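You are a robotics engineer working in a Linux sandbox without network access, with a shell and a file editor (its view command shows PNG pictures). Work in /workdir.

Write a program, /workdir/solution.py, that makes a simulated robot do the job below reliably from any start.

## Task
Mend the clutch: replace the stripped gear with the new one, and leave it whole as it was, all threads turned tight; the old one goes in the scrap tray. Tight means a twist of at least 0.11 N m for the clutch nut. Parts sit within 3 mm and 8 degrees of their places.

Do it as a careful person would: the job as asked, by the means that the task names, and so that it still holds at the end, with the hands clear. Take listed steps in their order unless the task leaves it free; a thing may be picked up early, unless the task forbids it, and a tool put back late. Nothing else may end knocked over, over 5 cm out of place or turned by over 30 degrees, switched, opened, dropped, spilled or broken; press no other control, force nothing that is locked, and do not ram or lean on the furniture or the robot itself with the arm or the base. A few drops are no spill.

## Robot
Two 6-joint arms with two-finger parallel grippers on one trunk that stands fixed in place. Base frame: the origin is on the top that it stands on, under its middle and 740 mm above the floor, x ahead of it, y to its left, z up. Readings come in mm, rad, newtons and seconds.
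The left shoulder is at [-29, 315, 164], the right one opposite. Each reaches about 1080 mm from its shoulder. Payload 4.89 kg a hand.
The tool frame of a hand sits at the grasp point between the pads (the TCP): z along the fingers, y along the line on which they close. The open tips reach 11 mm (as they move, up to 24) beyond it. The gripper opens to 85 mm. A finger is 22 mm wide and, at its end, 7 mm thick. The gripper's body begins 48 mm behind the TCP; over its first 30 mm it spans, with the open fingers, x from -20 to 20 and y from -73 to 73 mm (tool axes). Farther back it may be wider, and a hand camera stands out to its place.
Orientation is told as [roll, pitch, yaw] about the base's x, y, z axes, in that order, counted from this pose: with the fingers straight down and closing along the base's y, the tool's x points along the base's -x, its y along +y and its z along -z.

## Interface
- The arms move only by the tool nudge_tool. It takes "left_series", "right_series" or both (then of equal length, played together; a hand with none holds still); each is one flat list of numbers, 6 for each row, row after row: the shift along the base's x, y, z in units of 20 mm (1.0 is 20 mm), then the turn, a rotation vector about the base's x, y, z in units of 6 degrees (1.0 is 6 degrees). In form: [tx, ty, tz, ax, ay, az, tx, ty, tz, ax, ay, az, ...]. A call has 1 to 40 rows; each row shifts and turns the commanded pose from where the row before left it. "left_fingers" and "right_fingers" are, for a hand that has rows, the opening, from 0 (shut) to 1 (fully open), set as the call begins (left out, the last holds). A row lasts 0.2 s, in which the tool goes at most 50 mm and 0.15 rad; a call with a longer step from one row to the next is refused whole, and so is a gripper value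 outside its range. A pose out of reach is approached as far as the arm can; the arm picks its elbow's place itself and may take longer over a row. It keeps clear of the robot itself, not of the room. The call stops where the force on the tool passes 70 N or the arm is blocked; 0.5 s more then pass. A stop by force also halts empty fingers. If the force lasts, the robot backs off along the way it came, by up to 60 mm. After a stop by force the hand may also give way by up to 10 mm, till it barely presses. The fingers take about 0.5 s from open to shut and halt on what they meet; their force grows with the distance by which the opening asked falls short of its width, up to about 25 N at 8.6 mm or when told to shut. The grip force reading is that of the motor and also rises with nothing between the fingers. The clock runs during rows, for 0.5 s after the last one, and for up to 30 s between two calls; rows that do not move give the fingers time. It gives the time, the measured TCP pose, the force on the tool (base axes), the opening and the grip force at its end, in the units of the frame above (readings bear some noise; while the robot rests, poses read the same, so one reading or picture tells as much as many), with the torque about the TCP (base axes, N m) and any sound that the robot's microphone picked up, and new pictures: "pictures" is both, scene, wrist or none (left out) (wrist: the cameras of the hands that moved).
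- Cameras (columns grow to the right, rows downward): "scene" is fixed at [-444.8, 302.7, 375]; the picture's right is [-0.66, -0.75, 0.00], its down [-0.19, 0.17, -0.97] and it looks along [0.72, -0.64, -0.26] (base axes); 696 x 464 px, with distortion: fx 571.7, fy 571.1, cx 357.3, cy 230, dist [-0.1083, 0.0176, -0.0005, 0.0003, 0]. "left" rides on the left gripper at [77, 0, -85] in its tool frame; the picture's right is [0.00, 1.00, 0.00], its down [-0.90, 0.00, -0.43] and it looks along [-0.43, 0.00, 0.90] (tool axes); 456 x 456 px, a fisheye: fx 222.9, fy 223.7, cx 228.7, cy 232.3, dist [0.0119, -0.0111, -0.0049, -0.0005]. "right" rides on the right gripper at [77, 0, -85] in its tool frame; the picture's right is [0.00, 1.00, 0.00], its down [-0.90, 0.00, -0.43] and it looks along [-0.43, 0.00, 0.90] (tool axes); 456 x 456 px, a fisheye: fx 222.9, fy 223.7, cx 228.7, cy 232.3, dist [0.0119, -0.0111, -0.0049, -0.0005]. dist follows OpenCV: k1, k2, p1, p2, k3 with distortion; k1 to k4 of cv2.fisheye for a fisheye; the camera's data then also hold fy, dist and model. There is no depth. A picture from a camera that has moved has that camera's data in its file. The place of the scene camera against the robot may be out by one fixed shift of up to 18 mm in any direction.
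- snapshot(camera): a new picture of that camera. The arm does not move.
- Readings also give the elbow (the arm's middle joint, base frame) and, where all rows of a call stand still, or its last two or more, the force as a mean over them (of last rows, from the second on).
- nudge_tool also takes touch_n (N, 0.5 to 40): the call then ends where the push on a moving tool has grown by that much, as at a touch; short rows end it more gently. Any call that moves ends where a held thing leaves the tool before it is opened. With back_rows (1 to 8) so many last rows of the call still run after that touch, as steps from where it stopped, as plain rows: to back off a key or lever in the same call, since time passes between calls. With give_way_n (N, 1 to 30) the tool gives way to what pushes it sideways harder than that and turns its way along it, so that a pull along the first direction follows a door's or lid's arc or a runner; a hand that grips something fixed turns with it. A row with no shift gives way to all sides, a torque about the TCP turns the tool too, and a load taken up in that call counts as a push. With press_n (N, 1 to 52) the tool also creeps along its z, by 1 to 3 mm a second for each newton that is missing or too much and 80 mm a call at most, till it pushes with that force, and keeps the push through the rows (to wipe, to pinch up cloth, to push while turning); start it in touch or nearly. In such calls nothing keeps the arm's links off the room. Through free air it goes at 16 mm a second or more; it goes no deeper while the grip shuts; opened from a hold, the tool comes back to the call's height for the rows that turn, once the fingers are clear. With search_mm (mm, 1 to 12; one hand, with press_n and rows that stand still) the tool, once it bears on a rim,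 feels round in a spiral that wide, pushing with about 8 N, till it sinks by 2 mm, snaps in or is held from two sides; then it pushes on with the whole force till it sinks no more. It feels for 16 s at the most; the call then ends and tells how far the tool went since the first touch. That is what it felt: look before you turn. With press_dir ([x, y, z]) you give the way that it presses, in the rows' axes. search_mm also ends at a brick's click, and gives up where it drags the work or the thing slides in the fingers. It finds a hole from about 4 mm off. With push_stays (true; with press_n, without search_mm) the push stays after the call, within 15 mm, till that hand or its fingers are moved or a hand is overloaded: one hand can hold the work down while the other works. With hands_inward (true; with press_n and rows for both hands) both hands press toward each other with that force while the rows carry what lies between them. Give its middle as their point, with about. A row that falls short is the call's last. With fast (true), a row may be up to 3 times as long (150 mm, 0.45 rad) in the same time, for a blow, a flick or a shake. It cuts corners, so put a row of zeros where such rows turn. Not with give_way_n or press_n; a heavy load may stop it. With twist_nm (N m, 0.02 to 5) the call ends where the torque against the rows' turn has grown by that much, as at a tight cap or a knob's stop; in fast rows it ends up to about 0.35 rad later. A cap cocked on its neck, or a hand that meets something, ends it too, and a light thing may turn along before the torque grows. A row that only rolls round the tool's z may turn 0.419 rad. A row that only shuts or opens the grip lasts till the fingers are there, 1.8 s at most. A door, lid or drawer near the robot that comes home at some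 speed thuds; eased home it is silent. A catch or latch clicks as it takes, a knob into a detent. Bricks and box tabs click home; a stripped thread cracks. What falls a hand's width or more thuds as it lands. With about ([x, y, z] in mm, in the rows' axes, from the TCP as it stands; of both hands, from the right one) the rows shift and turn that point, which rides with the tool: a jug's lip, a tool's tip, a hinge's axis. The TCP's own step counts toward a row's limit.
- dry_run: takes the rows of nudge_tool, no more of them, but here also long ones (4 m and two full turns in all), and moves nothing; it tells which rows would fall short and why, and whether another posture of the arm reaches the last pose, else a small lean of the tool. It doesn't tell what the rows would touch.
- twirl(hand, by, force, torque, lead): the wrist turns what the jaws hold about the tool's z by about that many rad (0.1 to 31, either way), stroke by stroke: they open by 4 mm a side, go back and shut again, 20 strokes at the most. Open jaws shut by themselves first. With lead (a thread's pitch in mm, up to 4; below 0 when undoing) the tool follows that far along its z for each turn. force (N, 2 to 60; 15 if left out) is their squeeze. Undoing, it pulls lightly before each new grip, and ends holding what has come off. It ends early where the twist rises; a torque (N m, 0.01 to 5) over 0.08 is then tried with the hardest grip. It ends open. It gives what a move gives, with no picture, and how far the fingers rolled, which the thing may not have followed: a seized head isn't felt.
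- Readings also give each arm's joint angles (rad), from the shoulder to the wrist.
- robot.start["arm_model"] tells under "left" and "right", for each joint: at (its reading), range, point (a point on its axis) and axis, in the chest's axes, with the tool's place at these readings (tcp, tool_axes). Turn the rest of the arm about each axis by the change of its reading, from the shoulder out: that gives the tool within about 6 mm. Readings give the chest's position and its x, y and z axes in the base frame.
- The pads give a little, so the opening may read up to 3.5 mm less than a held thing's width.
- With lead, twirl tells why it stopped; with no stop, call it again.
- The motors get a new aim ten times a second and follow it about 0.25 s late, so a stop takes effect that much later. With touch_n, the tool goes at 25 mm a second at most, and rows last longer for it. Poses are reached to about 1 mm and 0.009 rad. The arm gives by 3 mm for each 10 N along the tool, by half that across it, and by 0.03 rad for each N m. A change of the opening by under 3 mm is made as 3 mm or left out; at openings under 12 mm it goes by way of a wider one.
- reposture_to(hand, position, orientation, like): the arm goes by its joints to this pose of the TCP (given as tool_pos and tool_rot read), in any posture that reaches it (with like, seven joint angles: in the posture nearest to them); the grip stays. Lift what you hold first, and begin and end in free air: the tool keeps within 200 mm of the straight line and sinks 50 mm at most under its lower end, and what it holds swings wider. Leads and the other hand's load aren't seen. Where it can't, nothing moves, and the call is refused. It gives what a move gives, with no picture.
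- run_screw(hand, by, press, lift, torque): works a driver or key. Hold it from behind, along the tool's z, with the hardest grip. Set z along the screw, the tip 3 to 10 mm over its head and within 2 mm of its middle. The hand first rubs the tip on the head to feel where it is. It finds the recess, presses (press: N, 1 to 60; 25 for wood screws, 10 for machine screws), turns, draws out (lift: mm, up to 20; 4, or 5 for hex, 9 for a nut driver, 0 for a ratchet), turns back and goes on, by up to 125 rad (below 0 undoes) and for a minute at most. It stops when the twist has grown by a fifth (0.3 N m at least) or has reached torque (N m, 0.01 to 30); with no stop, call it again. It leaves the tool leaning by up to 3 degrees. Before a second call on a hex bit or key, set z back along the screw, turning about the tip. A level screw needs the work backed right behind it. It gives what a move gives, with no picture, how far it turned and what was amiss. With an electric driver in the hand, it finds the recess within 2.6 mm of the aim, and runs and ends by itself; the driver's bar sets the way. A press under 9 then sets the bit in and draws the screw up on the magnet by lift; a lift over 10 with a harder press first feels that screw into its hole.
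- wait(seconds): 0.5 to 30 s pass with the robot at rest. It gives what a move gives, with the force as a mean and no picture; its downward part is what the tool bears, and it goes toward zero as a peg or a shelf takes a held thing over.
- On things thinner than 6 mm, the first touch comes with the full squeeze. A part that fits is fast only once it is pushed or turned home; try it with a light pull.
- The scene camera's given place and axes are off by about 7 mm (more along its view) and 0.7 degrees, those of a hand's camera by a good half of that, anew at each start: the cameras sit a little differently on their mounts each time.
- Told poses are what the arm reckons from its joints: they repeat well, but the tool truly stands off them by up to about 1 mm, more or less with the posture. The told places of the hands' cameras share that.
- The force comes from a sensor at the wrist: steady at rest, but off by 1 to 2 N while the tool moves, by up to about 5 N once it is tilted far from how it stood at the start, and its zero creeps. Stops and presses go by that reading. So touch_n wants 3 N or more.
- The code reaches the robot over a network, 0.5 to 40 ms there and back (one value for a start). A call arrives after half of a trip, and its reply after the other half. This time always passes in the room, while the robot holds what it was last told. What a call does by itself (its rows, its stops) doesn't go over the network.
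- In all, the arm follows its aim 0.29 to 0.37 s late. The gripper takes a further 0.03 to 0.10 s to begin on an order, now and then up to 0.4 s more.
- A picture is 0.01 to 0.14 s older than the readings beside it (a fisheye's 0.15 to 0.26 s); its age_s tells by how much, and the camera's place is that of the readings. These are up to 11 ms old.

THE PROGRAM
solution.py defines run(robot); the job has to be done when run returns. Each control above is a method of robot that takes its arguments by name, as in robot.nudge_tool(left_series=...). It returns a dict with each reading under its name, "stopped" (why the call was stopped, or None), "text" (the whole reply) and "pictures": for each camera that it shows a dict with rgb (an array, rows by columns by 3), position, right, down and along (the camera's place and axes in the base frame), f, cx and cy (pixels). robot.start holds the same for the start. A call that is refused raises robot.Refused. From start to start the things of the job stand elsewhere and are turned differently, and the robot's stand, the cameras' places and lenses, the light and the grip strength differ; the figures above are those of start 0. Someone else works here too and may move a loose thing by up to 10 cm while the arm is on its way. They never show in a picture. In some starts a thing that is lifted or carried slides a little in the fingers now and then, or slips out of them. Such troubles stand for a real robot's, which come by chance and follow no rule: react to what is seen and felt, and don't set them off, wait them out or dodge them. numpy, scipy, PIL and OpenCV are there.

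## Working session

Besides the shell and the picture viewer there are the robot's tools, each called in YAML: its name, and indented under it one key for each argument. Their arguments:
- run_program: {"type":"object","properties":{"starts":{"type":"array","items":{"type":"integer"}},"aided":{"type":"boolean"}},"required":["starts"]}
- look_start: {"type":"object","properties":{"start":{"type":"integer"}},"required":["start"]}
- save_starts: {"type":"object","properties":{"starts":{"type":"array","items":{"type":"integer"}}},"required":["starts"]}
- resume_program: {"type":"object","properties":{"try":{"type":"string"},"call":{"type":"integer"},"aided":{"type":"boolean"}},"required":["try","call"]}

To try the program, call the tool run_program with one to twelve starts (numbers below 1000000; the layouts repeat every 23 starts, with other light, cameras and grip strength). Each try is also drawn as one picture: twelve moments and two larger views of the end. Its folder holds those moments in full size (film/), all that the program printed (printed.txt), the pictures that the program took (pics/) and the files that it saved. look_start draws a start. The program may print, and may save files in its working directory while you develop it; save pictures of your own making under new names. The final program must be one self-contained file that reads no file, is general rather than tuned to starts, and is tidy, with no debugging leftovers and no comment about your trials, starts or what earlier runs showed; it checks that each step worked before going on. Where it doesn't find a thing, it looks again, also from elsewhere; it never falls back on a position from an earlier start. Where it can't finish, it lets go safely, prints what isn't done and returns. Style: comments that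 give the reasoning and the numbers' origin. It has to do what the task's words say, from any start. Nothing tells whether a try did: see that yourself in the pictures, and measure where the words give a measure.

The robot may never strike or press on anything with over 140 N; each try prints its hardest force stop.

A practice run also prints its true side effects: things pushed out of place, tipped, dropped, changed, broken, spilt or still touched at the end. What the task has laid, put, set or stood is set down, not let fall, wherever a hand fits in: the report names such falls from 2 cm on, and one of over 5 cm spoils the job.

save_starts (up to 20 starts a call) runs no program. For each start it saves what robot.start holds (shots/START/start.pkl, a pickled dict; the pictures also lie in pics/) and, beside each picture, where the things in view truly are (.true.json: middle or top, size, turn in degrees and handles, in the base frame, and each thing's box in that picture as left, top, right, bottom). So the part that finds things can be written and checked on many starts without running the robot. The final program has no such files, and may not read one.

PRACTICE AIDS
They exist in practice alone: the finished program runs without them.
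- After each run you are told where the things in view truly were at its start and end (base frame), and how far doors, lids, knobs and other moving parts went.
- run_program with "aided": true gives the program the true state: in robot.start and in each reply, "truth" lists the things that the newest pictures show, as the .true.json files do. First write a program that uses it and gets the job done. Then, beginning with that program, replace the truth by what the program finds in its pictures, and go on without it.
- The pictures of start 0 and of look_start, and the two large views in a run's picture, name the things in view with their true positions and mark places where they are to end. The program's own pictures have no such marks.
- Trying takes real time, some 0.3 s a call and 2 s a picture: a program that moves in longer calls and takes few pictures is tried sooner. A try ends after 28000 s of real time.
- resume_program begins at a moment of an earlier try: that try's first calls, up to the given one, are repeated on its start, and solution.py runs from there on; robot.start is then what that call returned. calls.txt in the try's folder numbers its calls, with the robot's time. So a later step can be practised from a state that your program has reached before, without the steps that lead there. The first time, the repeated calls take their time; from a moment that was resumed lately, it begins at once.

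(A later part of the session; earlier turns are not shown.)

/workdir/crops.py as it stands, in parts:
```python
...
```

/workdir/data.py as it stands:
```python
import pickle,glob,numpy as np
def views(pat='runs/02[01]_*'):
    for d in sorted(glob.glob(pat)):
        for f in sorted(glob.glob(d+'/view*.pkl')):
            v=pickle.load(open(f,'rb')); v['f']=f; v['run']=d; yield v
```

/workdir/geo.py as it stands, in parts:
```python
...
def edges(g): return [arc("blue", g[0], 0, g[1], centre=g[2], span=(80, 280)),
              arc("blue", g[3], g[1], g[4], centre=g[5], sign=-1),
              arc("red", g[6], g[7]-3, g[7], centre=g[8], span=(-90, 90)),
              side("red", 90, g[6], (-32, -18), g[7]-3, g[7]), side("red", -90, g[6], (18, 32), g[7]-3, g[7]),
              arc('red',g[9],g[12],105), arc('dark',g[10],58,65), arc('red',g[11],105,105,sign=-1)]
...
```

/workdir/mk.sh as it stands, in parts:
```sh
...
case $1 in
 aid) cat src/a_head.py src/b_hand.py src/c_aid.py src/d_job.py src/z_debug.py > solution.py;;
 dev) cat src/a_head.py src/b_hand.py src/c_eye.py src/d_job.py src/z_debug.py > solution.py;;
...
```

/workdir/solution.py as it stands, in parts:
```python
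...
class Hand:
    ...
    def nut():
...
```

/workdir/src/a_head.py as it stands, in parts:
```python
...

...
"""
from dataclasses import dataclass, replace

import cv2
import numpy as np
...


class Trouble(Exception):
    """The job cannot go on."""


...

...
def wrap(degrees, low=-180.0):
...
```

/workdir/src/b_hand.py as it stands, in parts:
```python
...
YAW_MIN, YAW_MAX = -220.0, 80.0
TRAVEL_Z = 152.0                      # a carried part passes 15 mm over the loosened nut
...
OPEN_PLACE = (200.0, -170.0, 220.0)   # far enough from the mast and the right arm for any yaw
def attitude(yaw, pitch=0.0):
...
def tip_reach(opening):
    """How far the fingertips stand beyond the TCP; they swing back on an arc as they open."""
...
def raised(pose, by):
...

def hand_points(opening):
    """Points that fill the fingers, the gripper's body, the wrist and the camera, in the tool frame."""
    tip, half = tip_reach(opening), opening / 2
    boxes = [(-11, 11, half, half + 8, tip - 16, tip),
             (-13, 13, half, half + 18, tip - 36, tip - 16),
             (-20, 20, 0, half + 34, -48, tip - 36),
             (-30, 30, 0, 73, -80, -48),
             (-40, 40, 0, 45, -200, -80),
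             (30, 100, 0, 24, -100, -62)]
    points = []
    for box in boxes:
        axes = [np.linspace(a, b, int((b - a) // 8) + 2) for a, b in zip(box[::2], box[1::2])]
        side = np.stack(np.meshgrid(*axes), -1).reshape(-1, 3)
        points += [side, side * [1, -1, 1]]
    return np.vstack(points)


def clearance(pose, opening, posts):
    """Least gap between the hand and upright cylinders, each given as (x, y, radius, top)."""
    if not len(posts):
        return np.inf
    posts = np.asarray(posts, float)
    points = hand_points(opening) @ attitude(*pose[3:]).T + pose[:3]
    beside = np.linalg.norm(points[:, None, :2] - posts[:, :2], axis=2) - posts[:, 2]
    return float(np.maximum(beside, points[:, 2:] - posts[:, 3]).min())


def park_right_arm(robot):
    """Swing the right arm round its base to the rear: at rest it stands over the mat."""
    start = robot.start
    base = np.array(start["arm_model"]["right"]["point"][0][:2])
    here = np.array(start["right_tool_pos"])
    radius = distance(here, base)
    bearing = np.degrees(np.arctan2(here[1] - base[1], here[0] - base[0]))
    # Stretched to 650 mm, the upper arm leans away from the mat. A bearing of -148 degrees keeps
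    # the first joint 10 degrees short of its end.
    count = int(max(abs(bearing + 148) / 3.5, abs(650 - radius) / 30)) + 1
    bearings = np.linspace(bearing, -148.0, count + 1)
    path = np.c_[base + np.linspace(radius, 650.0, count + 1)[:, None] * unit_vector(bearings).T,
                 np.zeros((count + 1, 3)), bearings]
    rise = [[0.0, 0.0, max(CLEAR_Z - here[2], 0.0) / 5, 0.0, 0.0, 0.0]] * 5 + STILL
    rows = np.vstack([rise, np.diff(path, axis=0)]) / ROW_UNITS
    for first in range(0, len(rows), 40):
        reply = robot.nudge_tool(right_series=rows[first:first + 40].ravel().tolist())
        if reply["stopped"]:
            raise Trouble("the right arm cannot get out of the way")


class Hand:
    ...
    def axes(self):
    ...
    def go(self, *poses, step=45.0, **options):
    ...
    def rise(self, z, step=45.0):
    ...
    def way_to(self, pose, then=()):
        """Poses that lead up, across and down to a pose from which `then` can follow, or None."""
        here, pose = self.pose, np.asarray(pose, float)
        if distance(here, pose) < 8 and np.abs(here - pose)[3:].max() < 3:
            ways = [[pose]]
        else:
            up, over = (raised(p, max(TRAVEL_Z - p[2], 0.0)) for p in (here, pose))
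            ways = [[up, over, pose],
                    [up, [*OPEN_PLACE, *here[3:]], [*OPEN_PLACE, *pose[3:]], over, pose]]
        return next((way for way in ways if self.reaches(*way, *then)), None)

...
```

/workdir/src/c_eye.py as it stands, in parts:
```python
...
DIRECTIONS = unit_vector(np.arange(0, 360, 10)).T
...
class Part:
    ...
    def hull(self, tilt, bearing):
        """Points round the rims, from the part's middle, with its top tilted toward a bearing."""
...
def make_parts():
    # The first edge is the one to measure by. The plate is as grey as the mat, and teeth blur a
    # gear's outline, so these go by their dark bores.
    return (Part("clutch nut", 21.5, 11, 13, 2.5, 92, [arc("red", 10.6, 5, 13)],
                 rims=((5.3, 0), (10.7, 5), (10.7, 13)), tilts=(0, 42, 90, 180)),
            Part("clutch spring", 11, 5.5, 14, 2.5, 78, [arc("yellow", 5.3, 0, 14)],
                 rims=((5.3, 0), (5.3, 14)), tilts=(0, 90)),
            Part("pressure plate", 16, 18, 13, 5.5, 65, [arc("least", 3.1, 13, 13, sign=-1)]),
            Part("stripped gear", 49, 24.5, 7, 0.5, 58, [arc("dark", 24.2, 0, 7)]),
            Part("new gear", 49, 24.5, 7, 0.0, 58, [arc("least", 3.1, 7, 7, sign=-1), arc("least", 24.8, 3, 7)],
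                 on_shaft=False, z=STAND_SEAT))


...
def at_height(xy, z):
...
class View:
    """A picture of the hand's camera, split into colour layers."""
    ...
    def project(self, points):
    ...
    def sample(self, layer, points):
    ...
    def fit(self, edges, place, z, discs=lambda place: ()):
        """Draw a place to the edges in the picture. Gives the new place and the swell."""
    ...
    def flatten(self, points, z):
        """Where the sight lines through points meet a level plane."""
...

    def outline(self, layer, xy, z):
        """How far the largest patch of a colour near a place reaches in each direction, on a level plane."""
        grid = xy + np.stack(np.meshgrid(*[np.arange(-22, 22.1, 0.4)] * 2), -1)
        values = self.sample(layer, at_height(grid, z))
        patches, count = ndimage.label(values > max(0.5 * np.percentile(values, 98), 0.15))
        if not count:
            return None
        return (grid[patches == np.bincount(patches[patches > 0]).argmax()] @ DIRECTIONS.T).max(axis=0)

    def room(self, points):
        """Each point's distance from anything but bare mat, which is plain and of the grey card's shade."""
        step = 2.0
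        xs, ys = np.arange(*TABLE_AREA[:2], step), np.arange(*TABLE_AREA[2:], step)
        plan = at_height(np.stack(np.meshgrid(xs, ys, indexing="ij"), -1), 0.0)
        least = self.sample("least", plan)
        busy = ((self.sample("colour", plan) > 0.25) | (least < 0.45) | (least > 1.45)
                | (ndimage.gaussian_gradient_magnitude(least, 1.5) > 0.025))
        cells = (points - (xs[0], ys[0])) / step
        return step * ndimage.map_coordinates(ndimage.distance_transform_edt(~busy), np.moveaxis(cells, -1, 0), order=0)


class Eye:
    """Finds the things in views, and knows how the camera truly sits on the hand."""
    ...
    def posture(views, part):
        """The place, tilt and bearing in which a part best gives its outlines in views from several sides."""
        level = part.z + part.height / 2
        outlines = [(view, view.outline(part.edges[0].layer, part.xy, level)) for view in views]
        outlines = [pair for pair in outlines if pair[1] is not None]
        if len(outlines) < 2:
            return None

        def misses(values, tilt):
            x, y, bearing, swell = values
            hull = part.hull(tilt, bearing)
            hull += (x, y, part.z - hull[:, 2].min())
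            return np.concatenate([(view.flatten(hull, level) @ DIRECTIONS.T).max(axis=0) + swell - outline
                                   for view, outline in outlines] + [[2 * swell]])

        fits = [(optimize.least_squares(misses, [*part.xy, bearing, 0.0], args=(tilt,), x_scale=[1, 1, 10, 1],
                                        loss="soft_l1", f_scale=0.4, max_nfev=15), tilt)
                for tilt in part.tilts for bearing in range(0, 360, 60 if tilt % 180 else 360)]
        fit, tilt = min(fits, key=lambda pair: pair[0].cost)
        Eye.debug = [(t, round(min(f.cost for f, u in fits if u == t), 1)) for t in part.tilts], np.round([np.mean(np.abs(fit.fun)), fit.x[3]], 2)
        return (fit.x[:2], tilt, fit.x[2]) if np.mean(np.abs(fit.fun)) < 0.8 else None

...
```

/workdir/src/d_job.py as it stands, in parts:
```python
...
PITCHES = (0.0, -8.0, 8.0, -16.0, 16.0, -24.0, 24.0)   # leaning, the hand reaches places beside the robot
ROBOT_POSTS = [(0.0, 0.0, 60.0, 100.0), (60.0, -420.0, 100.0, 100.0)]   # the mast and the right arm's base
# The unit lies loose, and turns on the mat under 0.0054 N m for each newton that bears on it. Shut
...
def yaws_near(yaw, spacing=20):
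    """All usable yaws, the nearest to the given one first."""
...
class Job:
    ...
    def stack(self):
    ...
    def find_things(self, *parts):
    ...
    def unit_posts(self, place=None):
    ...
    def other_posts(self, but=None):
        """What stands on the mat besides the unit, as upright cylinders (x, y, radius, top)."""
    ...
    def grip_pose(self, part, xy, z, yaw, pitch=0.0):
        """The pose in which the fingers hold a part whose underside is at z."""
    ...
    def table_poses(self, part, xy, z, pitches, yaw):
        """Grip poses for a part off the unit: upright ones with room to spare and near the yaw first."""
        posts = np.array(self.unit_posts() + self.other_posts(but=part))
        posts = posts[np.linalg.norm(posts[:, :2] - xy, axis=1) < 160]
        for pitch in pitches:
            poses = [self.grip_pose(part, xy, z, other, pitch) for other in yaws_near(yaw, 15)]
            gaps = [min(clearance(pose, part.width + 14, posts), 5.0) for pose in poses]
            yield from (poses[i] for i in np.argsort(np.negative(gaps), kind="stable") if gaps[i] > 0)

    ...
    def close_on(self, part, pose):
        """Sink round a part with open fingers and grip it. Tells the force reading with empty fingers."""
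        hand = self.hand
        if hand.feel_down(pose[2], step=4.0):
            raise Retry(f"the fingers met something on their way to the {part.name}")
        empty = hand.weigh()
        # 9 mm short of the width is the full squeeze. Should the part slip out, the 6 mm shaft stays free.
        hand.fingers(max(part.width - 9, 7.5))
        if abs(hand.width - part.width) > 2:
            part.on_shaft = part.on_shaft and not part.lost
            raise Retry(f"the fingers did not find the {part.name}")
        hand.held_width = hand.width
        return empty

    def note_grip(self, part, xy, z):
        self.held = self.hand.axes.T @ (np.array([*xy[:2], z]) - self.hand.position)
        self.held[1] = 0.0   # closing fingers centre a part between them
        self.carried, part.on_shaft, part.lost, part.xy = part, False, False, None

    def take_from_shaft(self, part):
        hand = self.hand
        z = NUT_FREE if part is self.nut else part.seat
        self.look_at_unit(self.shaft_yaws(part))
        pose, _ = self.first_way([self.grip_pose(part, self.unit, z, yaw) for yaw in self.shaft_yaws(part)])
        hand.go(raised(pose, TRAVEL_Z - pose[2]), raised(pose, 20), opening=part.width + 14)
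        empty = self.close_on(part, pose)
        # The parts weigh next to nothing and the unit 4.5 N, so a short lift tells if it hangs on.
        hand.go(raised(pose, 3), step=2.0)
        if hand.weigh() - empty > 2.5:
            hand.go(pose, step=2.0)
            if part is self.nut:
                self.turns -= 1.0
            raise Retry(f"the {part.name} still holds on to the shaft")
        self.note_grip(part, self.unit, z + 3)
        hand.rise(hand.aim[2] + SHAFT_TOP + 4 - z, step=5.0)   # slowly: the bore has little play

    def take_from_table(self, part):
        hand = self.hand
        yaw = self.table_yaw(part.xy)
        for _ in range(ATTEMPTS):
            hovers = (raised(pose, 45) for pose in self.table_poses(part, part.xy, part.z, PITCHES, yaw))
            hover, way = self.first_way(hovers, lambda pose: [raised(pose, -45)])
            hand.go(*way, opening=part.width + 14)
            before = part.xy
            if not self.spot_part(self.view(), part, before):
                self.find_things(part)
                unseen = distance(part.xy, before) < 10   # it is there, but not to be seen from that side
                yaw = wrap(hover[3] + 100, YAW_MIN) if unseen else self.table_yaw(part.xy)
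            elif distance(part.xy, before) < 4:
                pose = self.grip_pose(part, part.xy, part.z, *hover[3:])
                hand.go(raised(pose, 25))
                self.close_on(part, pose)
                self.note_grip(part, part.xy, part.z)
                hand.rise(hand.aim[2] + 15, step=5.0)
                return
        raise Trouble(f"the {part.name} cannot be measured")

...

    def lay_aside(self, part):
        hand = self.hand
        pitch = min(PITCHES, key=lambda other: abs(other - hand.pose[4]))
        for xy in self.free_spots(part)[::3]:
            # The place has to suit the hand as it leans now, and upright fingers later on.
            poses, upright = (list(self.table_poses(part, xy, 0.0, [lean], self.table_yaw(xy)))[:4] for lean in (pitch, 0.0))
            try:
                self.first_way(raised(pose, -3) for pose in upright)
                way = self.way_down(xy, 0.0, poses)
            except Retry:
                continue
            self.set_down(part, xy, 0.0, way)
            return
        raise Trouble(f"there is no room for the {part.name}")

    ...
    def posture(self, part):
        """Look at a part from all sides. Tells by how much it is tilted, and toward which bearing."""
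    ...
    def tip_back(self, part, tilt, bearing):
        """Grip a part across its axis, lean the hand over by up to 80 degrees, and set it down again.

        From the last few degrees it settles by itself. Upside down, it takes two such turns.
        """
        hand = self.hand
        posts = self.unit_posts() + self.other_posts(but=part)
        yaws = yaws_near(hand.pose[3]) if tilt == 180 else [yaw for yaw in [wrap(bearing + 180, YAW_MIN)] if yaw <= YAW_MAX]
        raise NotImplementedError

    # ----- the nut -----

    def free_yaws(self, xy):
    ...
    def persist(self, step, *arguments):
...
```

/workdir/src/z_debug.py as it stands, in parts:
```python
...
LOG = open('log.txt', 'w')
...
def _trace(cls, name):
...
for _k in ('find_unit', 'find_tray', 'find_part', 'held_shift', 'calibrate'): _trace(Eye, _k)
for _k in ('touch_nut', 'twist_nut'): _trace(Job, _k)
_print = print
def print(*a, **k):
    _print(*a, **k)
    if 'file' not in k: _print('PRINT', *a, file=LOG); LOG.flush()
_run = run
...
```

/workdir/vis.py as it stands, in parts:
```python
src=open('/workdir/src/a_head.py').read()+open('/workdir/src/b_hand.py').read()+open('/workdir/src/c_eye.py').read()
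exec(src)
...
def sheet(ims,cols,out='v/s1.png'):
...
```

```bash
cd /workdir && python - <<'E'
s=open('src/b_hand.py').read()
old=s[s.index("            ways = [[up, over, pose],"):s.index("        return next((way for way")]
new='''            # A hand that leans far over sweeps a wide circle, so it travels upright.
            out, back = ([p] if p[4] < 30 else [p, p * [1, 1, 1, 1, 0]] for p in (up, over))
            detour = [[*OPEN_PLACE, *p[3:]] for p in (out[-1], back[-1])]
            ways = [[*out, *between, *back[::-1], pose] for between in ([], detour)]
'''
open('src/b_hand.py','w').write(s.replace(old,new))

s=open('src/d_job.py').read()
old=s[s.index('        hand = self.hand\n        posts = self.unit_posts() + self.other_posts(but=part)\n        yaws = yaws_near(hand.pose[3]) if tilt == 180'):s.index('    # ----- the nut -----')]
new='''        hand = self.hand
        posts = self.unit_posts() + self.other_posts(but=part)
        yaws = yaws_near(hand.pose[3]) if tilt == 180 else [wrap(bearing + 180, YAW_MIN)]
        grips = [(yaw, pitch, min(tilt, MOST_LEAN - pitch)) for pitch in (-8.0, 0.0) for yaw in yaws]
        # Where none of these can be had, the part is first carried to an open place as it lies.
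        for yaw, pitch, lean in grips + [(wrap(bearing + half, YAW_MIN), 0.0, 0.0) for half in (0, 180)]:
            # Before and after the turn, the lower corner of the 22 mm fingers is to be 1 mm over the mat.
            angles = np.radians([pitch, pitch + lean])
            heights = np.array([-part.hull(now, 0.0)[:, 2].min() for now in (tilt, tilt - lean)]) + (0.0, lean / 40)
            across, depth = np.linalg.pinv(np.c_[np.sin(angles), np.cos(angles)]) @ (heights - 1 - 11 * np.abs(np.sin(angles)))
            middle = np.array([across, 0.0, tip_reach(part.width) - depth])
            pose = np.array([*([*part.xy, part.z + heights[0]] - attitude(yaw, pitch) @ middle), yaw, pitch])
            way = yaw <= YAW_MAX and clearance(pose, part.width + 14, posts) > 0 and hand.way_to(raised(pose, 25), [pose])
            if way:
                hand.go(*way, opening=part.width + 14)
                self.close_on(part, pose)
                self.note_grip(part, middle - heights[1] * attitude(yaw, pitch + lean)[2])
                self.lay_aside(part, pitch + lean)
                return
        raise Trouble(f"the {part.name} lies where the fingers cannot stand it up")

'''
s=s.replace(old,new)
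s=s.replace('''    def note_grip(self, part, xy, z):
        self.held = self.hand.axes.T @ (np.array([*xy[:2], z]) - self.hand.position)
        self.held[1] = 0.0   # closing fingers centre a part between them
''','''    def in_hand(self, xy, z):
        """A gripped part's point in the tool frame. Closing fingers centre the part between them."""
        return self.hand.axes.T @ (np.array([*xy[:2], z]) - self.hand.position) * (1, 0, 1)

    def note_grip(self, part, underside):
        self.held = underside
''')
s=s.replace("self.note_grip(part, self.unit, z + 3)","self.note_grip(part, self.in_hand(self.unit, z + 3))")
s=s.replace("self.note_grip(part, part.xy, part.z)","self.note_grip(part, self.in_hand(part.xy, part.z))")
s=s.replace('''    def lay_aside(self, part):
        hand = self.hand
        pitch = min(PITCHES, key=lambda other: abs(other - hand.pose[4]))
''','''    def lay_aside(self, part, pitch=None):
        if pitch is None:
            pitch = min(PITCHES, key=lambda other: abs(other - self.hand.pose[4]))
''')
s=s.replace('''        posts = posts[np.linalg.norm(posts[:, :2] - xy, axis=1) < 160]
        for pitch in pitches:
            poses = [self.grip_pose(part, xy, z, other, pitch) for other in yaws_near(yaw, 15)]
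''','''        for pitch in pitches:
            # A hand that leans far over must not lean toward the leaflet.
            poses = [self.grip_pose(part, xy, z, other, pitch) for other in yaws_near(yaw, 15) if pitch < 30 or abs(other) >= 80]
''')
s=s.replace('''ROBOT_POSTS = ''','''MOST_LEAN = 70.0       # with the fingertips on the mat, the gripper's body is then 10 mm over it
ROBOT_POSTS = ''',1)
open('src/d_job.py','w').write(s)

s=open('src/b_hand.py').read()
old=s[s.index('    if not len(posts):'):s.index('def park_right_arm')]
new='''    points = hand_points(opening) @ attitude(*pose[3:]).T + pose[:3]
    gap = 50.0
    for x, y, radius, top in posts:
        low = points[points[:, 2] < top + gap]
        gap = np.maximum(np.hypot(low[:, 0] - x, low[:, 1] - y) - radius, low[:, 2] - top).min(initial=gap)
    return gap


'''
s=s.replace(old,new).replace('''"""Least gap between the hand and upright cylinders, each given as (x, y, radius, top)."""''','''"""Least gap, up to 5 mm, between the hand and upright cylinders, each given as (x, y, radius, top)."""''').replace("gap = 50.0","gap = 5.0")
s=s.replace("def hand_points(opening):","@cache\ndef hand_points(opening):")
open('src/b_hand.py','w').write(s)
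s=open('src/a_head.py').read()
s=s.replace("from dataclasses import dataclass, replace\n","from dataclasses import dataclass, replace\nfrom functools import cache\n")
open('src/a_head.py','w').write(s)
s=open('src/d_job.py').read()
s=s.replace("gaps = [min(clearance(pose, part.width + 14, posts), 5.0) for pose in poses]","gaps = [clearance(pose, part.width + 14, posts) for pose in poses]")
open('src/d_job.py','w').write(s)
s=open('src/z_debug.py').read()
s=s.replace("for _k in ('touch_nut', 'twist_nut'): _trace(Job, _k)","""for _k in ('touch_nut', 'twist_nut'): _trace(Job, _k)
_posture = Job.posture
def _dbg_posture(self, part):
    r = _posture(self, part); print('   = posture', part.name, np.round(part.xy, 1), np.round(r), str(getattr(Eye, 'debug', '')).replace('np.float64', ''), file=LOG); return r
Job.posture = _dbg_posture""")
open('src/z_debug.py','w').write(s)
E
cat > src/t_tip.py <<'E'

def truth(job, name):
    t = [t for t in job.hand.reply.get('truth', []) if t['name'] == name]
    return (t[0]['centre'], t[0]['tilt']) if t else None
def run(robot):
    job = Job(robot)
    job.eye.mount, job.eye.calibrated = np.array(MOUNT), True
    job.stand = np.array([34., -288.]); job.new_gear.on_shaft = True; job.old_gear.on_shaft = False; job.old_gear.xy = np.array([152., -26.]); job.old_gear.z = 4.
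    job.nut.on_shaft = False
    job.hand.rise(TRAVEL_Z)
    job.find_things(job.nut)
    try:
        TEST(job)
    except Trouble as e:
        print('TROUBLE', e)
def TEST(job):
    job.persist(job.stand_up, job.nut); print('nut', truth(job, 'clutch nut'))
    job.persist(job.tip_back, job.nut, 0, 0) if False else None
E
python - <<'E'
import pickle
print('MOUNT =',pickle.load(open('/workdir/runs/024_start10/view030.pkl','rb'))['mount'].round(3).tolist(),file=open('/workdir/src/t_mount.py','w'))
E
cat src/a_head.py src/b_hand.py src/c_eye.py src/d_job.py src/z_debug.py src/t_mount.py src/t_tip.py > solution.py; python -c "import ast;ast.parse(open('solution.py').read())"; python --version; grep -n " 411.8 s" runs/024_start10/calls.txt
```

```text
Python 3.13.15
311:311 411.8 s nudge_tool
```

```bash
cd /workdir && python - <<'E'
s=open('src/t_tip.py').read()
s=s[:s.index('def TEST')]+'''def TEST(job):
    nut, spring = job.nut, job.spring
    job.persist(job.stand_up, nut); print('nut up', truth(job, 'clutch nut'))
    job.tip_back(nut, 180, 0); print('nut laid', truth(job, 'clutch nut'))
    t, b = job.posture(nut)
    job.tip_back(nut, 90, b + 180); print('nut flipped', truth(job, 'clutch nut'))
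    job.persist(job.stand_up, nut); print('nut up', truth(job, 'clutch nut'))
    job.persist(job.take_off, spring)
    for k in range(2):
        job.posture(spring)
        job.tip_back(spring, 180, 0); print('spring laid', truth(job, 'clutch spring'))
        job.persist(job.stand_up, spring); print('spring up', truth(job, 'clutch spring'))
'''
open('src/t_tip.py','w').write(s)
E
cat src/a_head.py src/b_hand.py src/c_eye.py src/d_job.py src/z_debug.py src/t_mount.py src/t_tip.py > solution.py
```

```text
(no output)
```

resume_program:
  try: "024_start10"
  call: 311
  aided: true

```text
start 10: the program ran to its end; ended at 922 s after 292 calls; force stops 0; side effects: none; picture: runs/027_start10/film.png
truly, at the start (base frame, mm): drive unit middle [162.0, -200.0, 51.0], turned -85.0 degrees; new gear middle [34.0, -288.0, 17.0], turned -60.0 degrees; pressure plate middle [163.0, -202.0, 71.0], turned -85.0 degrees; clutch spring middle [163.0, -202.0, 85.0], turned -85.0 degrees; clutch nut middle [163.0, -202.0, 98.0], turned -85.0 degrees; stripped gear middle [163.0, -202.0, 62.0], turned -85.0 degrees; scrap tray top [150.0, -25.0, 4.0], turned -90.0 degrees; leaflet middle [375.0, -140.0, 133.0], turned -84.0 degrees; scrap tray middle [150.0, -25.0, 11.0], turned -90.0 degrees
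truly, at the end (base frame, mm): drive unit middle [165.0, -201.0, 51.0], turned -83.0 degrees; new gear middle [165.0, -203.0, 62.0], turned -88.0 degrees; pressure plate middle [165.0, -203.0, 72.0], turned -80.0 degrees; clutch spring middle [165.0, -203.0, 85.0], turned -92.0 degrees; clutch nut middle [81.0, -139.0, 7.0], turned 100.0 degrees; stripped gear middle [152.0, -26.0, 8.0], turned 5.0 degrees; scrap tray top [150.0, -25.0, 4.0], turned -90.0 degrees; scrap tray middle [150.0, -25.0, 11.0], turned -90.0 degrees; gear stand middle [34.0, -288.0, 9.0], turned -60.0 degrees; leaflet middle [375.0, -140.0, 133.0], turned -84.0 degrees; green plug middle [60.0, 253.0, 5.0], turned -90.0 degrees; yellow plug middle [130.0, 253.0, 5.0], turned -90.0 degrees; red plug middle [25.0, 289.0, 5.0], turned 90.0 degrees
nut up ([81.0, -140.0, 7.0], 0)
nut laid ([74.0, -133.0, 11.0], 90)
nut flipped ([77.0, -141.0, 7.0], 180)
TROUBLE the clutch nut does not stay upright
```

```bash
cd /workdir && grep "= posture\|PRINT\|MOVED" runs/027_start10/log.txt | sed 's/\.0\b//g' | cut -c1-200 | head -50
```

```text
   = posture clutch nut [  68.2 -180. ] [42. 39.] ([(0, (14.7)), (42, (12)), (90, (28.1)), (180, (72.3))], array([ 0.45, -0.17]))
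      MOVED clutch nut [70, -179, 7] -> [82, -138, 32] rel [-7.1, 0, 18.6] -> [-7.4, -0.4, 19.1] tilt 0 42 yaw 20 10
      MOVED clutch nut [82, -139, 9] -> [81, -139, 9] rel [-7.9, 0.1, 18.9] -> [-8.4, -0.4, 18.3] tilt 42 47 yaw 10 11
   = posture clutch nut [  81.4 -138.4] [ 42. 207.] ([(0, (25.2)), (42, (8.8)), (90, (24.6)), (180, (68.1))], array([ 0.39, -0.54]))
      MOVED clutch nut [81, -140, 10] -> [80, -140, 34] rel [-5.6, -0.2, 17.2] -> [-6.2, 0.5, 17] tilt 47 5 yaw 15 72
      MOVED clutch nut [80, -141, 8] -> [81, -140, 7] rel [-5.8, 0.4, 18] -> [-7.3, -0.5, 18.1] tilt 5 0 yaw 71 70
   = posture clutch nut [  80.3 -139.9] [    0. -1615.] ([(0, (10.3)), (42, (10.7)), (90, (28)), (180, (66.5))], array([ 0.45, -0.19]))
PRINT nut up ([81, -140, 7], 0)
      MOVED clutch nut [81, -141, 7] -> [79, -140, 40] rel [2.1, 0.5, 19.4] -> [1.1, -0.3, 19.1] tilt 2 79 yaw 70 104
      MOVED clutch nut [79, -140, 17] -> [77, -141, 11] rel [2.2, -0.1, 19.1] -> [-4.2, 0.1, 19.1] tilt 79 90 yaw 104 108
      MOVED clutch nut [77, -141, 11] -> [75, -136, 11] rel [-4.2, 0.1, 19.1] -> [-4.3, -5.3, 18.9] tilt 90 90 yaw 108 109
      MOVED clutch nut [75, -136, 11] -> [74, -133, 11] rel [-4.3, -5.3, 18.9] -> [-46, -8.2, 34.3] tilt 90 90 yaw 109 109
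PRINT nut laid ([74, -133, 11], 90)
   = posture clutch nut [  74.2 -132.8] [ 90. 198.] ([(0, (47.7)), (42, (38.5)), (90, (18.9)), (180, (102))], array([ 0.7 , -0.46]))
      MOVED clutch nut [74, -133, 11] -> [78, -141, 34] rel [-6.3, -0.4, 15.4] -> [-6.5, 0.1, 14.8] tilt 90 168 yaw 109 80
      MOVED clutch nut [78, -141, 11] -> [77, -141, 7] rel [-6, 0.3, 14.6] -> [-9.8, -0.2, 15.1] tilt 168 180 yaw 80 79
PRINT nut flipped ([77, -141, 7], 180)
   = posture clutch nut [  77.  -141.2] [180.  15.] ([(0, (22.5)), (42, (31.1)), (90, (51)), (180, (20.6))], array([ 0.73, -0.32]))
      MOVED clutch nut [77, -140, 7] -> [88, -140, 38] rel [-0.3, 0.1, 19.4] -> [0.2, -0.3, 19.5] tilt 179 102 yaw 80 -83
      MOVED clutch nut [88, -140, 15] -> [70, -146, 7] rel [0.3, -0.3, 19.3] -> [-13.7, -0.7, 4.2] tilt 102 0 yaw -83 -24
   = posture clutch nut [  74. -146.] [ 90. 182.] ([(0, (50.2)), (42, (35.2)), (90, (24.2)), (180, (79))], array([ 0.76, -0.7 ]))
      MOVED clutch nut [70, -147, 7] -> [85, -138, 37] rel [-0.8, -0.4, 17.5] -> [-1.2, -0.3, 18.3] tilt 1 70 yaw -24 145
      MOVED clutch nut [85, -138, 15] -> [98, -134, 7] rel [-0.9, -0.2, 18.3] -> [-3.8, 0.4, 33.9] tilt 70 0 yaw 146 -164
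   = posture clutch nut [  94.6 -133.9] [ 90. 355.] ([(0, (42.9)), (42, (24.9)), (90, (18.3)), (180, (78.3))], array([ 0.62, -0.44]))
      MOVED clutch nut [98, -136, 7] -> [85, -139, 37] rel [-0.8, 0.2, 19.9] -> [-0.9, 0.3, 20.2] tilt 0 78 yaw -166 -100
      MOVED clutch nut [85, -138, 14] -> [83, -139, 11] rel [-0.7, -0.4, 20.4] -> [-4.3, -0.2, 19.3] tilt 78 90 yaw -100 -70
   = posture clutch nut [  83.3 -139.3] [ 90. 198.] ([(0, (47.8)), (42, (39.1)), (90, (19.6)), (180, (101.8))], array([ 0.7 , -0.58]))
      MOVED clutch nut [83, -139, 11] -> [75, -141, 35] rel [-5.3, 0.3, 15.6] -> [-5.3, -0.6, 13.4] tilt 90 10 yaw -74 35
      MOVED clutch nut [75, -141, 12] -> [72, -142, 7] rel [-5, -0.5, 13.5] -> [-10.7, -0.5, 12.2] tilt 10 0 yaw 34 34
   = posture clutch nut [  71.  -143.2] [42. 47.] ([(0, (14)), (42, (11.7)), (90, (27.8)), (180, (70.9))], array([ 0.46, -0.19]))
      MOVED clutch nut [71, -141, 8] -> [80, -139, 34] rel [-4.8, -0.4, 18.7] -> [-4.5, -0.2, 18.7] tilt 1 43 yaw 33 31
      MOVED clutch nut [80, -139, 9] -> [80, -139, 9] rel [-5, -0.2, 19] -> [-5, -0.2, 19] tilt 43 47 yaw 31 29
   = posture clutch nut [  80.1 -139.1] [ 42. 231.] ([(0, (24.7)), (42, (6.5)), (90, (22.4)), (180, (66))], array([ 0.33, -0.52]))
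      MOVED clutch nut [79, -139, 10] -> [80, -139, 34] rel [-7.2, -0.3, 17.6] -> [-7.1, 0.5, 17.9] tilt 47 5 yaw 27 63
      MOVED clutch nut [81, -140, 7] -> [80, -139, 7] rel [-7.2, -0.3, 18.2] -> [-7.8, 0.9, 17.8] tilt 5 0 yaw 63 63
   = posture clutch nut [  78.6 -139.5] [42. 36.] ([(0, (10.6)), (42, (10.5)), (90, (28.4)), (180, (66.6))], array([ 0.42, -0.14]))
      MOVED clutch nut [80, -139, 7] -> [82, -139, 32] rel [-5.9, -0.1, 20.4] -> [-6, 0.1, 20.6] tilt 1 42 yaw 63 69
      MOVED clutch nut [82, -139, 9] -> [82, -140, 9] rel [-5.8, -0.6, 20.7] -> [-6.3, 0.2, 20.4] tilt 42 47 yaw 69 62
   = posture clutch nut [  81.8 -139.7] [ 42. 216.] ([(0, (24.7)), (42, (8)), (90, (21.7)), (180, (66))], array([ 0.37, -0.48]))
      MOVED clutch nut [82, -140, 9] -> [80, -140, 33] rel [-7.2, 0.4, 18.2] -> [-7.3, 0.2, 18.3] tilt 47 5 yaw 64 100
      MOVED clutch nut [80, -140, 8] -> [81, -139, 7] rel [-6.8, 0.5, 17] -> [-8.2, -0.3, 17.1] tilt 5 0 yaw 100 100
PRINT TROUBLE the clutch nut does not stay upright
```

View /workdir/runs/027_start10/film.png

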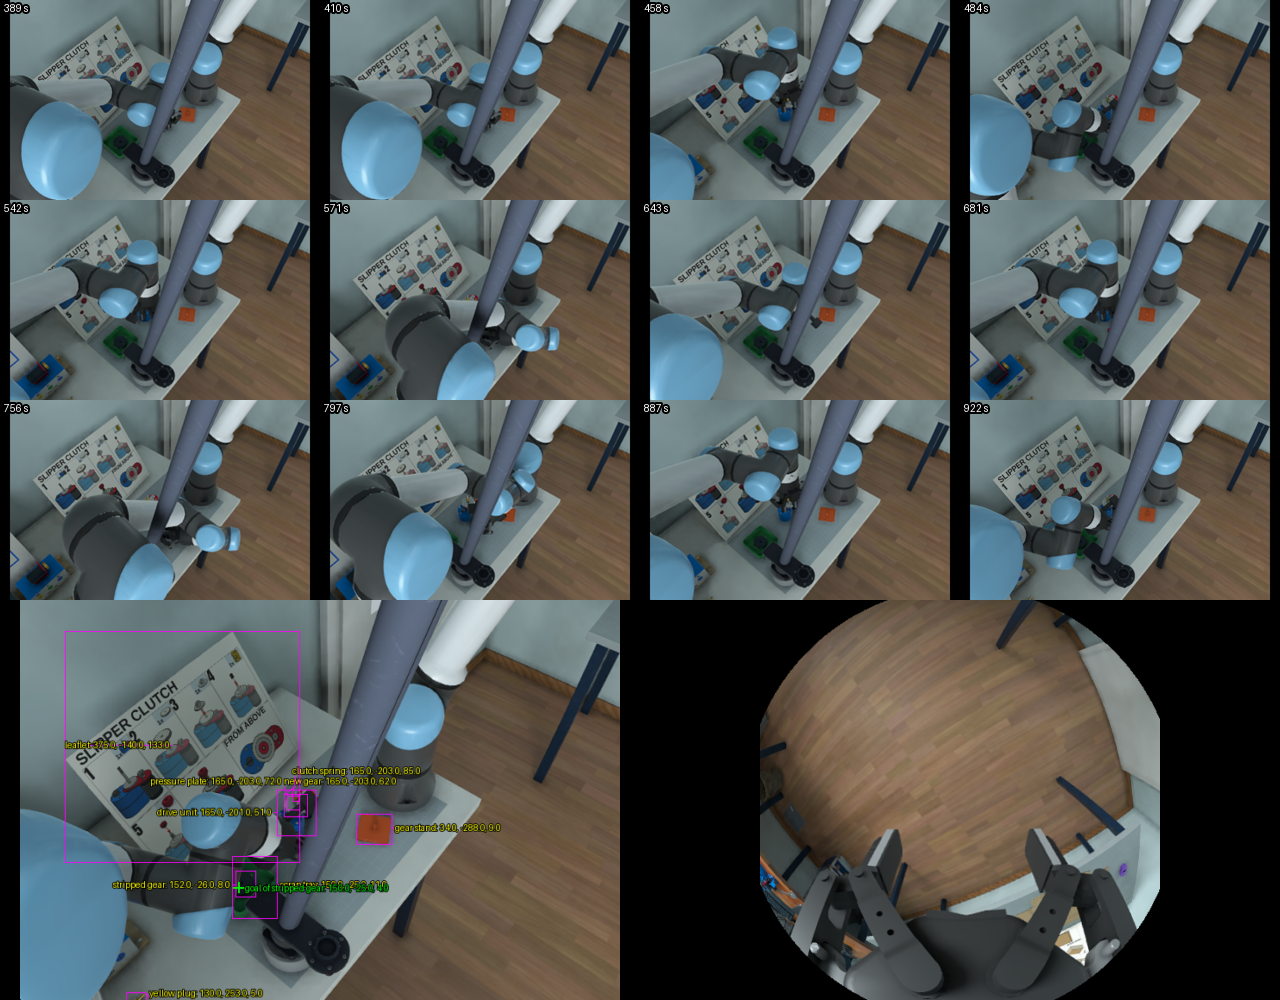

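```bash
cd /workdir && cat > post2.py <<'E'
from crops import *
import sys
name=sys.argv[2]; p=[q for q in make_parts() if name in q.name][0]
ims=[]
for v in [v for v in views(sys.argv[1]) if v['who']=='posture'][int(sys.argv[3]):int(sys.argv[4])]:
    t=v['truth'].get(p.name)
    if not t: continue
    w=View(v['pic'],v['mount']); xy=np.array(t['centre'][:2]); lv=p.height/2
    G=np.stack(np.meshgrid(np.arange(-22,22,.2),np.arange(-22,22,.2)),-1)+xy
    px=w.project(at_height(G,lv)).astype(np.float32); im=cv2.remap(v['pic']['rgb'],px[...,0],px[...,1],cv2.INTER_CUBIC)[:,:,::-1].copy()
    o=w.outline(p.edges[0].layer,xy,lv)
    if o is not None:
        ins=(G@DIRECTIONS.T<=o).all(-1); im[ins^ndimage.binary_erosion(ins)]=(0,255,255)
    if t['tilt'] in (0,180):
        h=p.hull(t['tilt'],0); h+=(*xy,-h[:,2].min()); ins=(G@DIRECTIONS.T<=(w.flatten(h,lv)@DIRECTIONS.T).max(0)).all(-1); im[ins^ndimage.binary_erosion(ins)]=(255,255,0)
    d=w.place[:2]-xy; cv2.putText(im,f"{v['f'][-7:-4]} t{t['tilt']} cam {d.round()} {w.place[2]:.0f}",(3,12),0,.35,(255,255,255),1); ims.append(im)
sheet(ims,6)
E
python post2.py runs/027_start10 nut 0 24
```

```text
(no output)
```

View /workdir/v/s1.png

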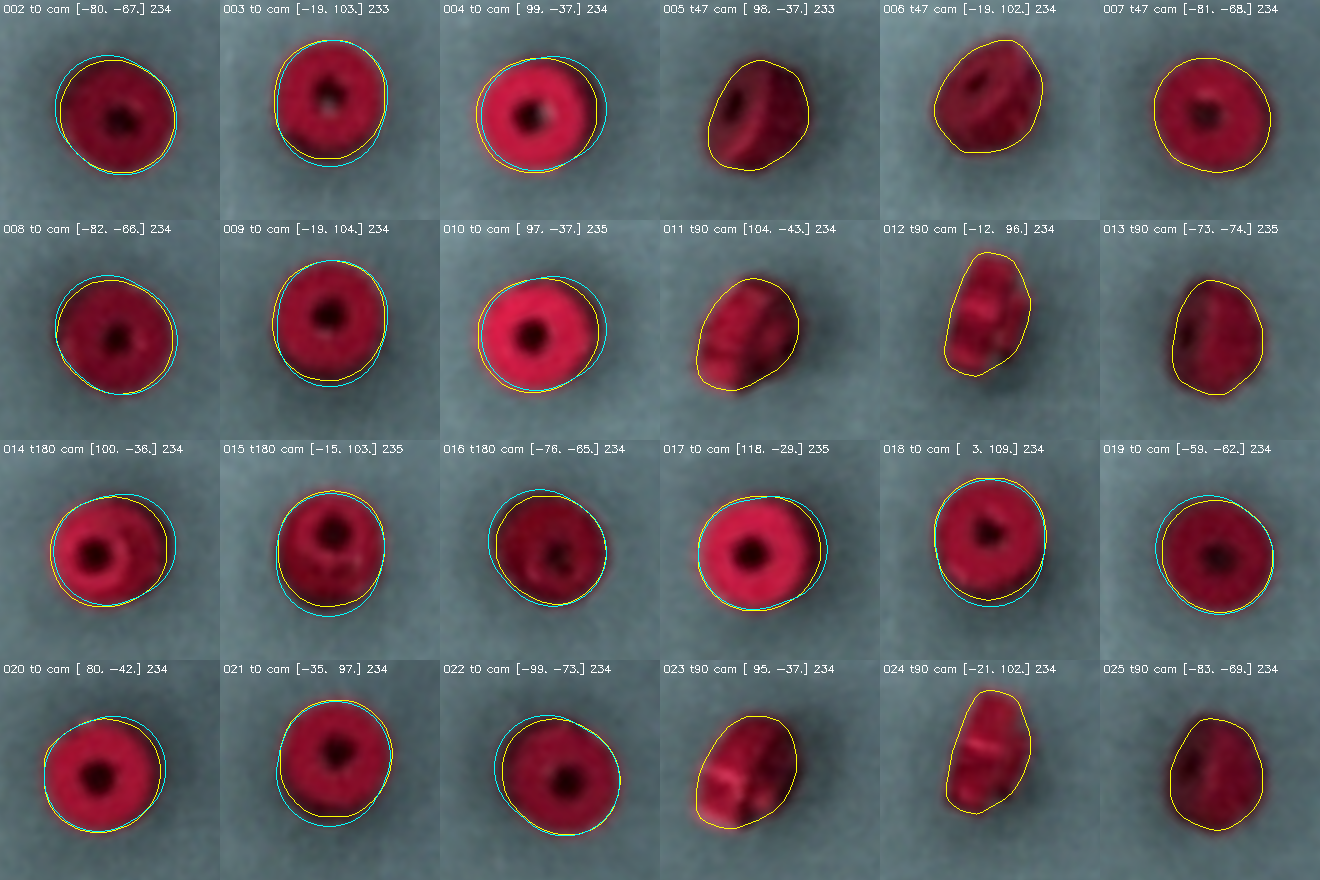

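```bash
cd /workdir && python - <<'E'
s=open('src/c_eye.py').read()
old=s[s.index('        grid = xy + np.stack(np.meshgrid(*[np.arange(-22'):s.index('    def room(self')]
new='''        grid = xy + np.stack(np.meshgrid(*[np.arange(-40, 40.1, 0.4)] * 2), -1)
        colour, least = (self.sample(name, at_height(grid, z)) for name in (layer, "least"))
        # Lit or shaded, a coloured part is much darker than the mat in its weakest channel.
        level = np.median(least[colour > 0.7 * colour.max()]) * (1 - View.A) + View.A * np.median(least)
        patches, count = ndimage.label(ndimage.binary_dilation(colour > 0.25, iterations=View.B) & (least < level))
        if not count:
            return None
        return (grid[patches == np.bincount(patches[patches > 0]).argmax()] @ DIRECTIONS.T).max(axis=0)

    A, B = 0.4, 4

'''
open('src/c_eye.py','w').write(s.replace(old,new))
E
cat > post3.py <<'E'
from vis import *
import sys
p=[q for q in make_parts() if sys.argv[2] in q.name][0]
V=[v for v in views(sys.argv[1]) if v['who']=='posture']
G=[V[i:i+3] for i in range(0,len(V)-2,3)]
G=[(g,[View(v['pic'],v['mount']) for v in g]) for g in G if p.name in g[0]['truth'] and g[0]['truth'][p.name]['centre'][2]<20]
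for A,B in ((.3,4),(.4,4),(.5,4),(.4,2)):
    View.A,View.B=A,B; print(A,B)
    for g,ws in G:
        t=g[0]['truth'][p.name]; p.xy=np.array(t['centre'][:2])+(5,-3)
        r=Eye.posture(ws,p); print('  ',t['tilt'],r and r[1],[float(c) for _,c in Eye.debug[0]],Eye.debug[1], end=' |')
    print()
E
python post3.py runs/027_start10 nut
```

```text
0.3 4
   0 0 [4.6, 14.8, 32.5, 50.3] [ 0.26 -1.01] |   47 42 [17.8, 5.0, 24.3, 59.2] [ 0.26 -1.  ] |   0 0 [4.6, 16.6, 33.0, 45.9] [ 0.27 -0.93] |   90 90 [32.5, 25.2, 6.1, 82.2] [ 0.31 -0.95] |   180 180 [40.3, 48.8, 66.1, 7.6] [ 0.37 -0.96] |   0 0 [6.8, 14.1, 33.8, 47.4] [ 0.34 -0.95] |   0 0 [3.9, 15.1, 31.1, 51.2] [ 0.24 -1.  ] |   90 90 [32.8, 23.4, 5.6, 81.3] [ 0.3  -1.03] |   0 0 [4.8, 15.0, 31.7, 48.1] [ 0.27 -0.89] |   47 42 [16.7, 3.9, 23.2, 59.4] [ 0.23 -0.98] |   0 0 [5.5, 17.9, 35.6, 42.9] [ 0.29 -0.92] |   47 42 [16.1, 4.3, 22.5, 57.5] [ 0.25 -0.89] |
0.4 4
   0 0 [3.9, 15.3, 32.8, 49.1] [ 0.24 -0.59] |   47 42 [17.2, 4.6, 24.3, 59.4] [ 0.26 -0.54] |   0 0 [4.3, 16.5, 33.4, 44.6] [ 0.26 -0.47] |   90 90 [30.7, 24.8, 5.6, 80.0] [ 0.29 -0.48] |   180 180 [39.8, 48.5, 66.1, 6.7] [ 0.34 -0.52] |   0 0 [6.6, 13.9, 33.8, 46.3] [ 0.34 -0.48] |   0 0 [3.0, 14.4, 30.9, 50.8] [ 0.21 -0.53] |   90 90 [30.8, 22.9, 4.9, 79.2] [ 0.28 -0.56] |   0 0 [4.1, 15.3, 31.9, 46.6] [ 0.24 -0.4 ] |   47 42 [15.2, 3.3, 22.7, 58.2] [ 0.21 -0.49] |   0 0 [5.0, 17.9, 35.9, 42.3] [ 0.28 -0.44] |   47 42 [14.9, 4.1, 22.2, 56.5] [ 0.24 -0.42] |
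0.5 4
   0 0 [3.6, 15.2, 33.2, 48.7] [ 0.23 -0.12] |   47 42 [16.3, 4.9, 24.3, 58.3] [ 0.26 -0.06] |   0 0 [4.6, 16.6, 34.7, 43.9] [ 0.26 -0.01] |   90 90 [28.3, 24.9, 5.7, 76.1] [0.3 0. ] |   180 180 [39.0, 47.6, 64.7, 6.6] [ 0.34 -0.09] |   0 0 [7.0, 14.6, 34.4, 45.6] [0.35 0.01] |   0 0 [2.7, 14.4, 31.2, 50.0] [ 0.2  -0.07] |   90 90 [27.9, 21.9, 5.2, 75.7] [ 0.29 -0.09] |   0 0 [5.4, 15.5, 32.6, 45.5] [0.28 0.05] |   47 42 [13.8, 4.2, 23.7, 56.0] [ 0.24 -0.02] |   0 0 [5.9, 19.1, 36.5, 40.6] [0.31 0.01] |   47 42 [13.6, 5.2, 23.6, 54.4] [0.27 0.06] |
0.4 2
   0 0 [3.9, 15.3, 32.8, 49.1] [ 0.24 -0.59] |   47 42 [17.2, 4.6, 24.3, 59.4] [ 0.26 -0.54] |   0 0 [4.3, 16.5, 33.4, 44.6] [ 0.26 -0.47] |   90 90 [31.2, 24.3, 5.2, 80.6] [ 0.28 -0.49] |   180 180 [39.8, 48.5, 66.1, 6.7] [ 0.34 -0.52] |   0 0 [6.6, 13.9, 33.8, 46.3] [ 0.34 -0.48] |   0 0 [3.0, 14.4, 30.9, 50.8] [ 0.21 -0.53] |   90 90 [30.8, 22.9, 4.9, 79.2] [ 0.28 -0.56] |   0 0 [4.1, 15.3, 31.9, 46.6] [ 0.24 -0.4 ] |   47 42 [15.2, 3.3, 22.7, 58.2] [ 0.21 -0.49] |   0 0 [5.0, 17.9, 35.9, 42.3] [ 0.28 -0.44] |   47 42 [14.9, 4.1, 22.2, 56.5] [ 0.24 -0.42] |
```

```bash
cd /workdir && python - <<'E'
s=open('src/c_eye.py').read()
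old=s[s.index('    def outline(self'):s.index('    def room(self')]
new='''    def outline(self, layer, xy, z):
        """How far the patch of a colour at a place reaches in each direction, on a level plane."""
        grid = xy + np.stack(np.meshgrid(*[np.arange(-40, 40.1, 0.4)] * 2), -1)
        colour, least = (self.sample(name, at_height(grid, z)) for name in (layer, "least"))
        core = (colour > 0.25) & (np.linalg.norm(grid - xy, axis=-1) < 25)
        if not core.any():
            return None
        # Lit or shaded, a coloured part is much darker than the mat in its weakest channel.
        dark = least < (np.median(least[core]) + np.median(least)) / 2
        patches, _ = ndimage.label(ndimage.binary_dilation(colour > 0.25, iterations=4) & dark | core)
        return (grid[patches == np.bincount(patches[core]).argmax()] @ DIRECTIONS.T).max(axis=0)

'''
s=s.replace(old,new.replace(" & dark | core)"," & dark)").replace("        return (grid[patches == np.bincount(patches[core]).argmax()]","        if not patches[core].any():\n            return None\n        return (grid[patches == np.bincount(patches[core])[1:].argmax() + 1]"))
s=s.replace("tilts=(0, 42, 90, 180)","tilts=(0, 47, 90, 180)")
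s=s.replace("        fit, tilt = min(fits, key=lambda pair: pair[0].cost)\n","        fit, tilt = min(fits, key=lambda pair: pair[0].cost * (1.3 if pair[1] else 1.0))   # in doubt, upright\n")
s=s.replace("np.mean(np.abs(fit.fun)) < 0.8","np.mean(np.abs(fit.fun)) < 0.7")
open('src/c_eye.py','w').write(s)
E
sed -i 's/for A,B in .*/for A,B in ((0,0),):/' post3.py; python post3.py runs/027_start10 nut
cat src/a_head.py src/b_hand.py src/c_eye.py src/d_job.py src/z_debug.py src/t_mount.py src/t_tip.py > solution.py
```

```text
0 0
   0 0 [3.6, 19.5, 33.3, 48.6] [ 0.23 -0.04] |   47 47 [15.3, 6.5, 24.6, 57.4] [0.31 0.1 ] |   0 0 [4.6, 21.7, 34.7, 43.9] [0.26 0.05] |   90 90 [28.5, 24.0, 5.5, 76.3] [0.29 0.14] |   180 180 [39.0, 51.3, 64.8, 6.7] [ 0.33 -0.06] |   0 0 [7.3, 19.2, 34.6, 45.1] [0.36 0.04] |   0 0 [2.7, 18.2, 31.2, 49.9] [ 0.2  -0.02] |   90 90 [27.0, 22.6, 5.4, 74.2] [0.28 0.07] |   0 0 [5.3, 20.8, 32.8, 45.5] [0.28 0.09] |   47 47 [14.2, 6.2, 23.3, 57.1] [0.32 0.16] |   0 0 [6.1, 23.9, 37.1, 40.3] [0.32 0.08] |   47 47 [12.3, 7.8, 23.7, 53.1] [0.36 0.22] |
```

resume_program:
  try: "024_start10"
  call: 311
  aided: true

```text
start 10: the program ran to its end; ended at 442 s after 89 calls; force stops 0; side effects: none; picture: runs/028_start10/film.png
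truly, at the start (base frame, mm): drive unit middle [162.0, -200.0, 51.0], turned -85.0 degrees; new gear middle [34.0, -288.0, 17.0], turned -60.0 degrees; pressure plate middle [163.0, -202.0, 71.0], turned -85.0 degrees; clutch spring middle [163.0, -202.0, 85.0], turned -85.0 degrees; clutch nut middle [163.0, -202.0, 98.0], turned -85.0 degrees; stripped gear middle [163.0, -202.0, 62.0], turned -85.0 degrees; scrap tray top [150.0, -25.0, 4.0], turned -90.0 degrees; leaflet middle [375.0, -140.0, 133.0], turned -84.0 degrees; scrap tray middle [150.0, -25.0, 11.0], turned -90.0 degrees
truly, at the end (base frame, mm): drive unit middle [165.0, -201.0, 51.0], turned -83.0 degrees; new gear middle [165.0, -203.0, 62.0], turned -88.0 degrees; pressure plate middle [165.0, -203.0, 72.0], turned -80.0 degrees; clutch spring middle [165.0, -203.0, 85.0], turned -92.0 degrees; clutch nut middle [82.0, -190.0, 7.0], turned 35.0 degrees; stripped gear middle [152.0, -26.0, 8.0], turned 5.0 degrees; scrap tray top [150.0, -25.0, 4.0], turned -90.0 degrees; gear stand middle [34.0, -288.0, 9.0], turned -60.0 degrees; scrap tray middle [150.0, -25.0, 11.0], turned -90.0 degrees; leaflet middle [375.0, -140.0, 133.0], turned -84.0 degrees
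nut up ([70.0, -179.0, 7.0], 0)
TROUBLE the part slipped out of the fingers
```

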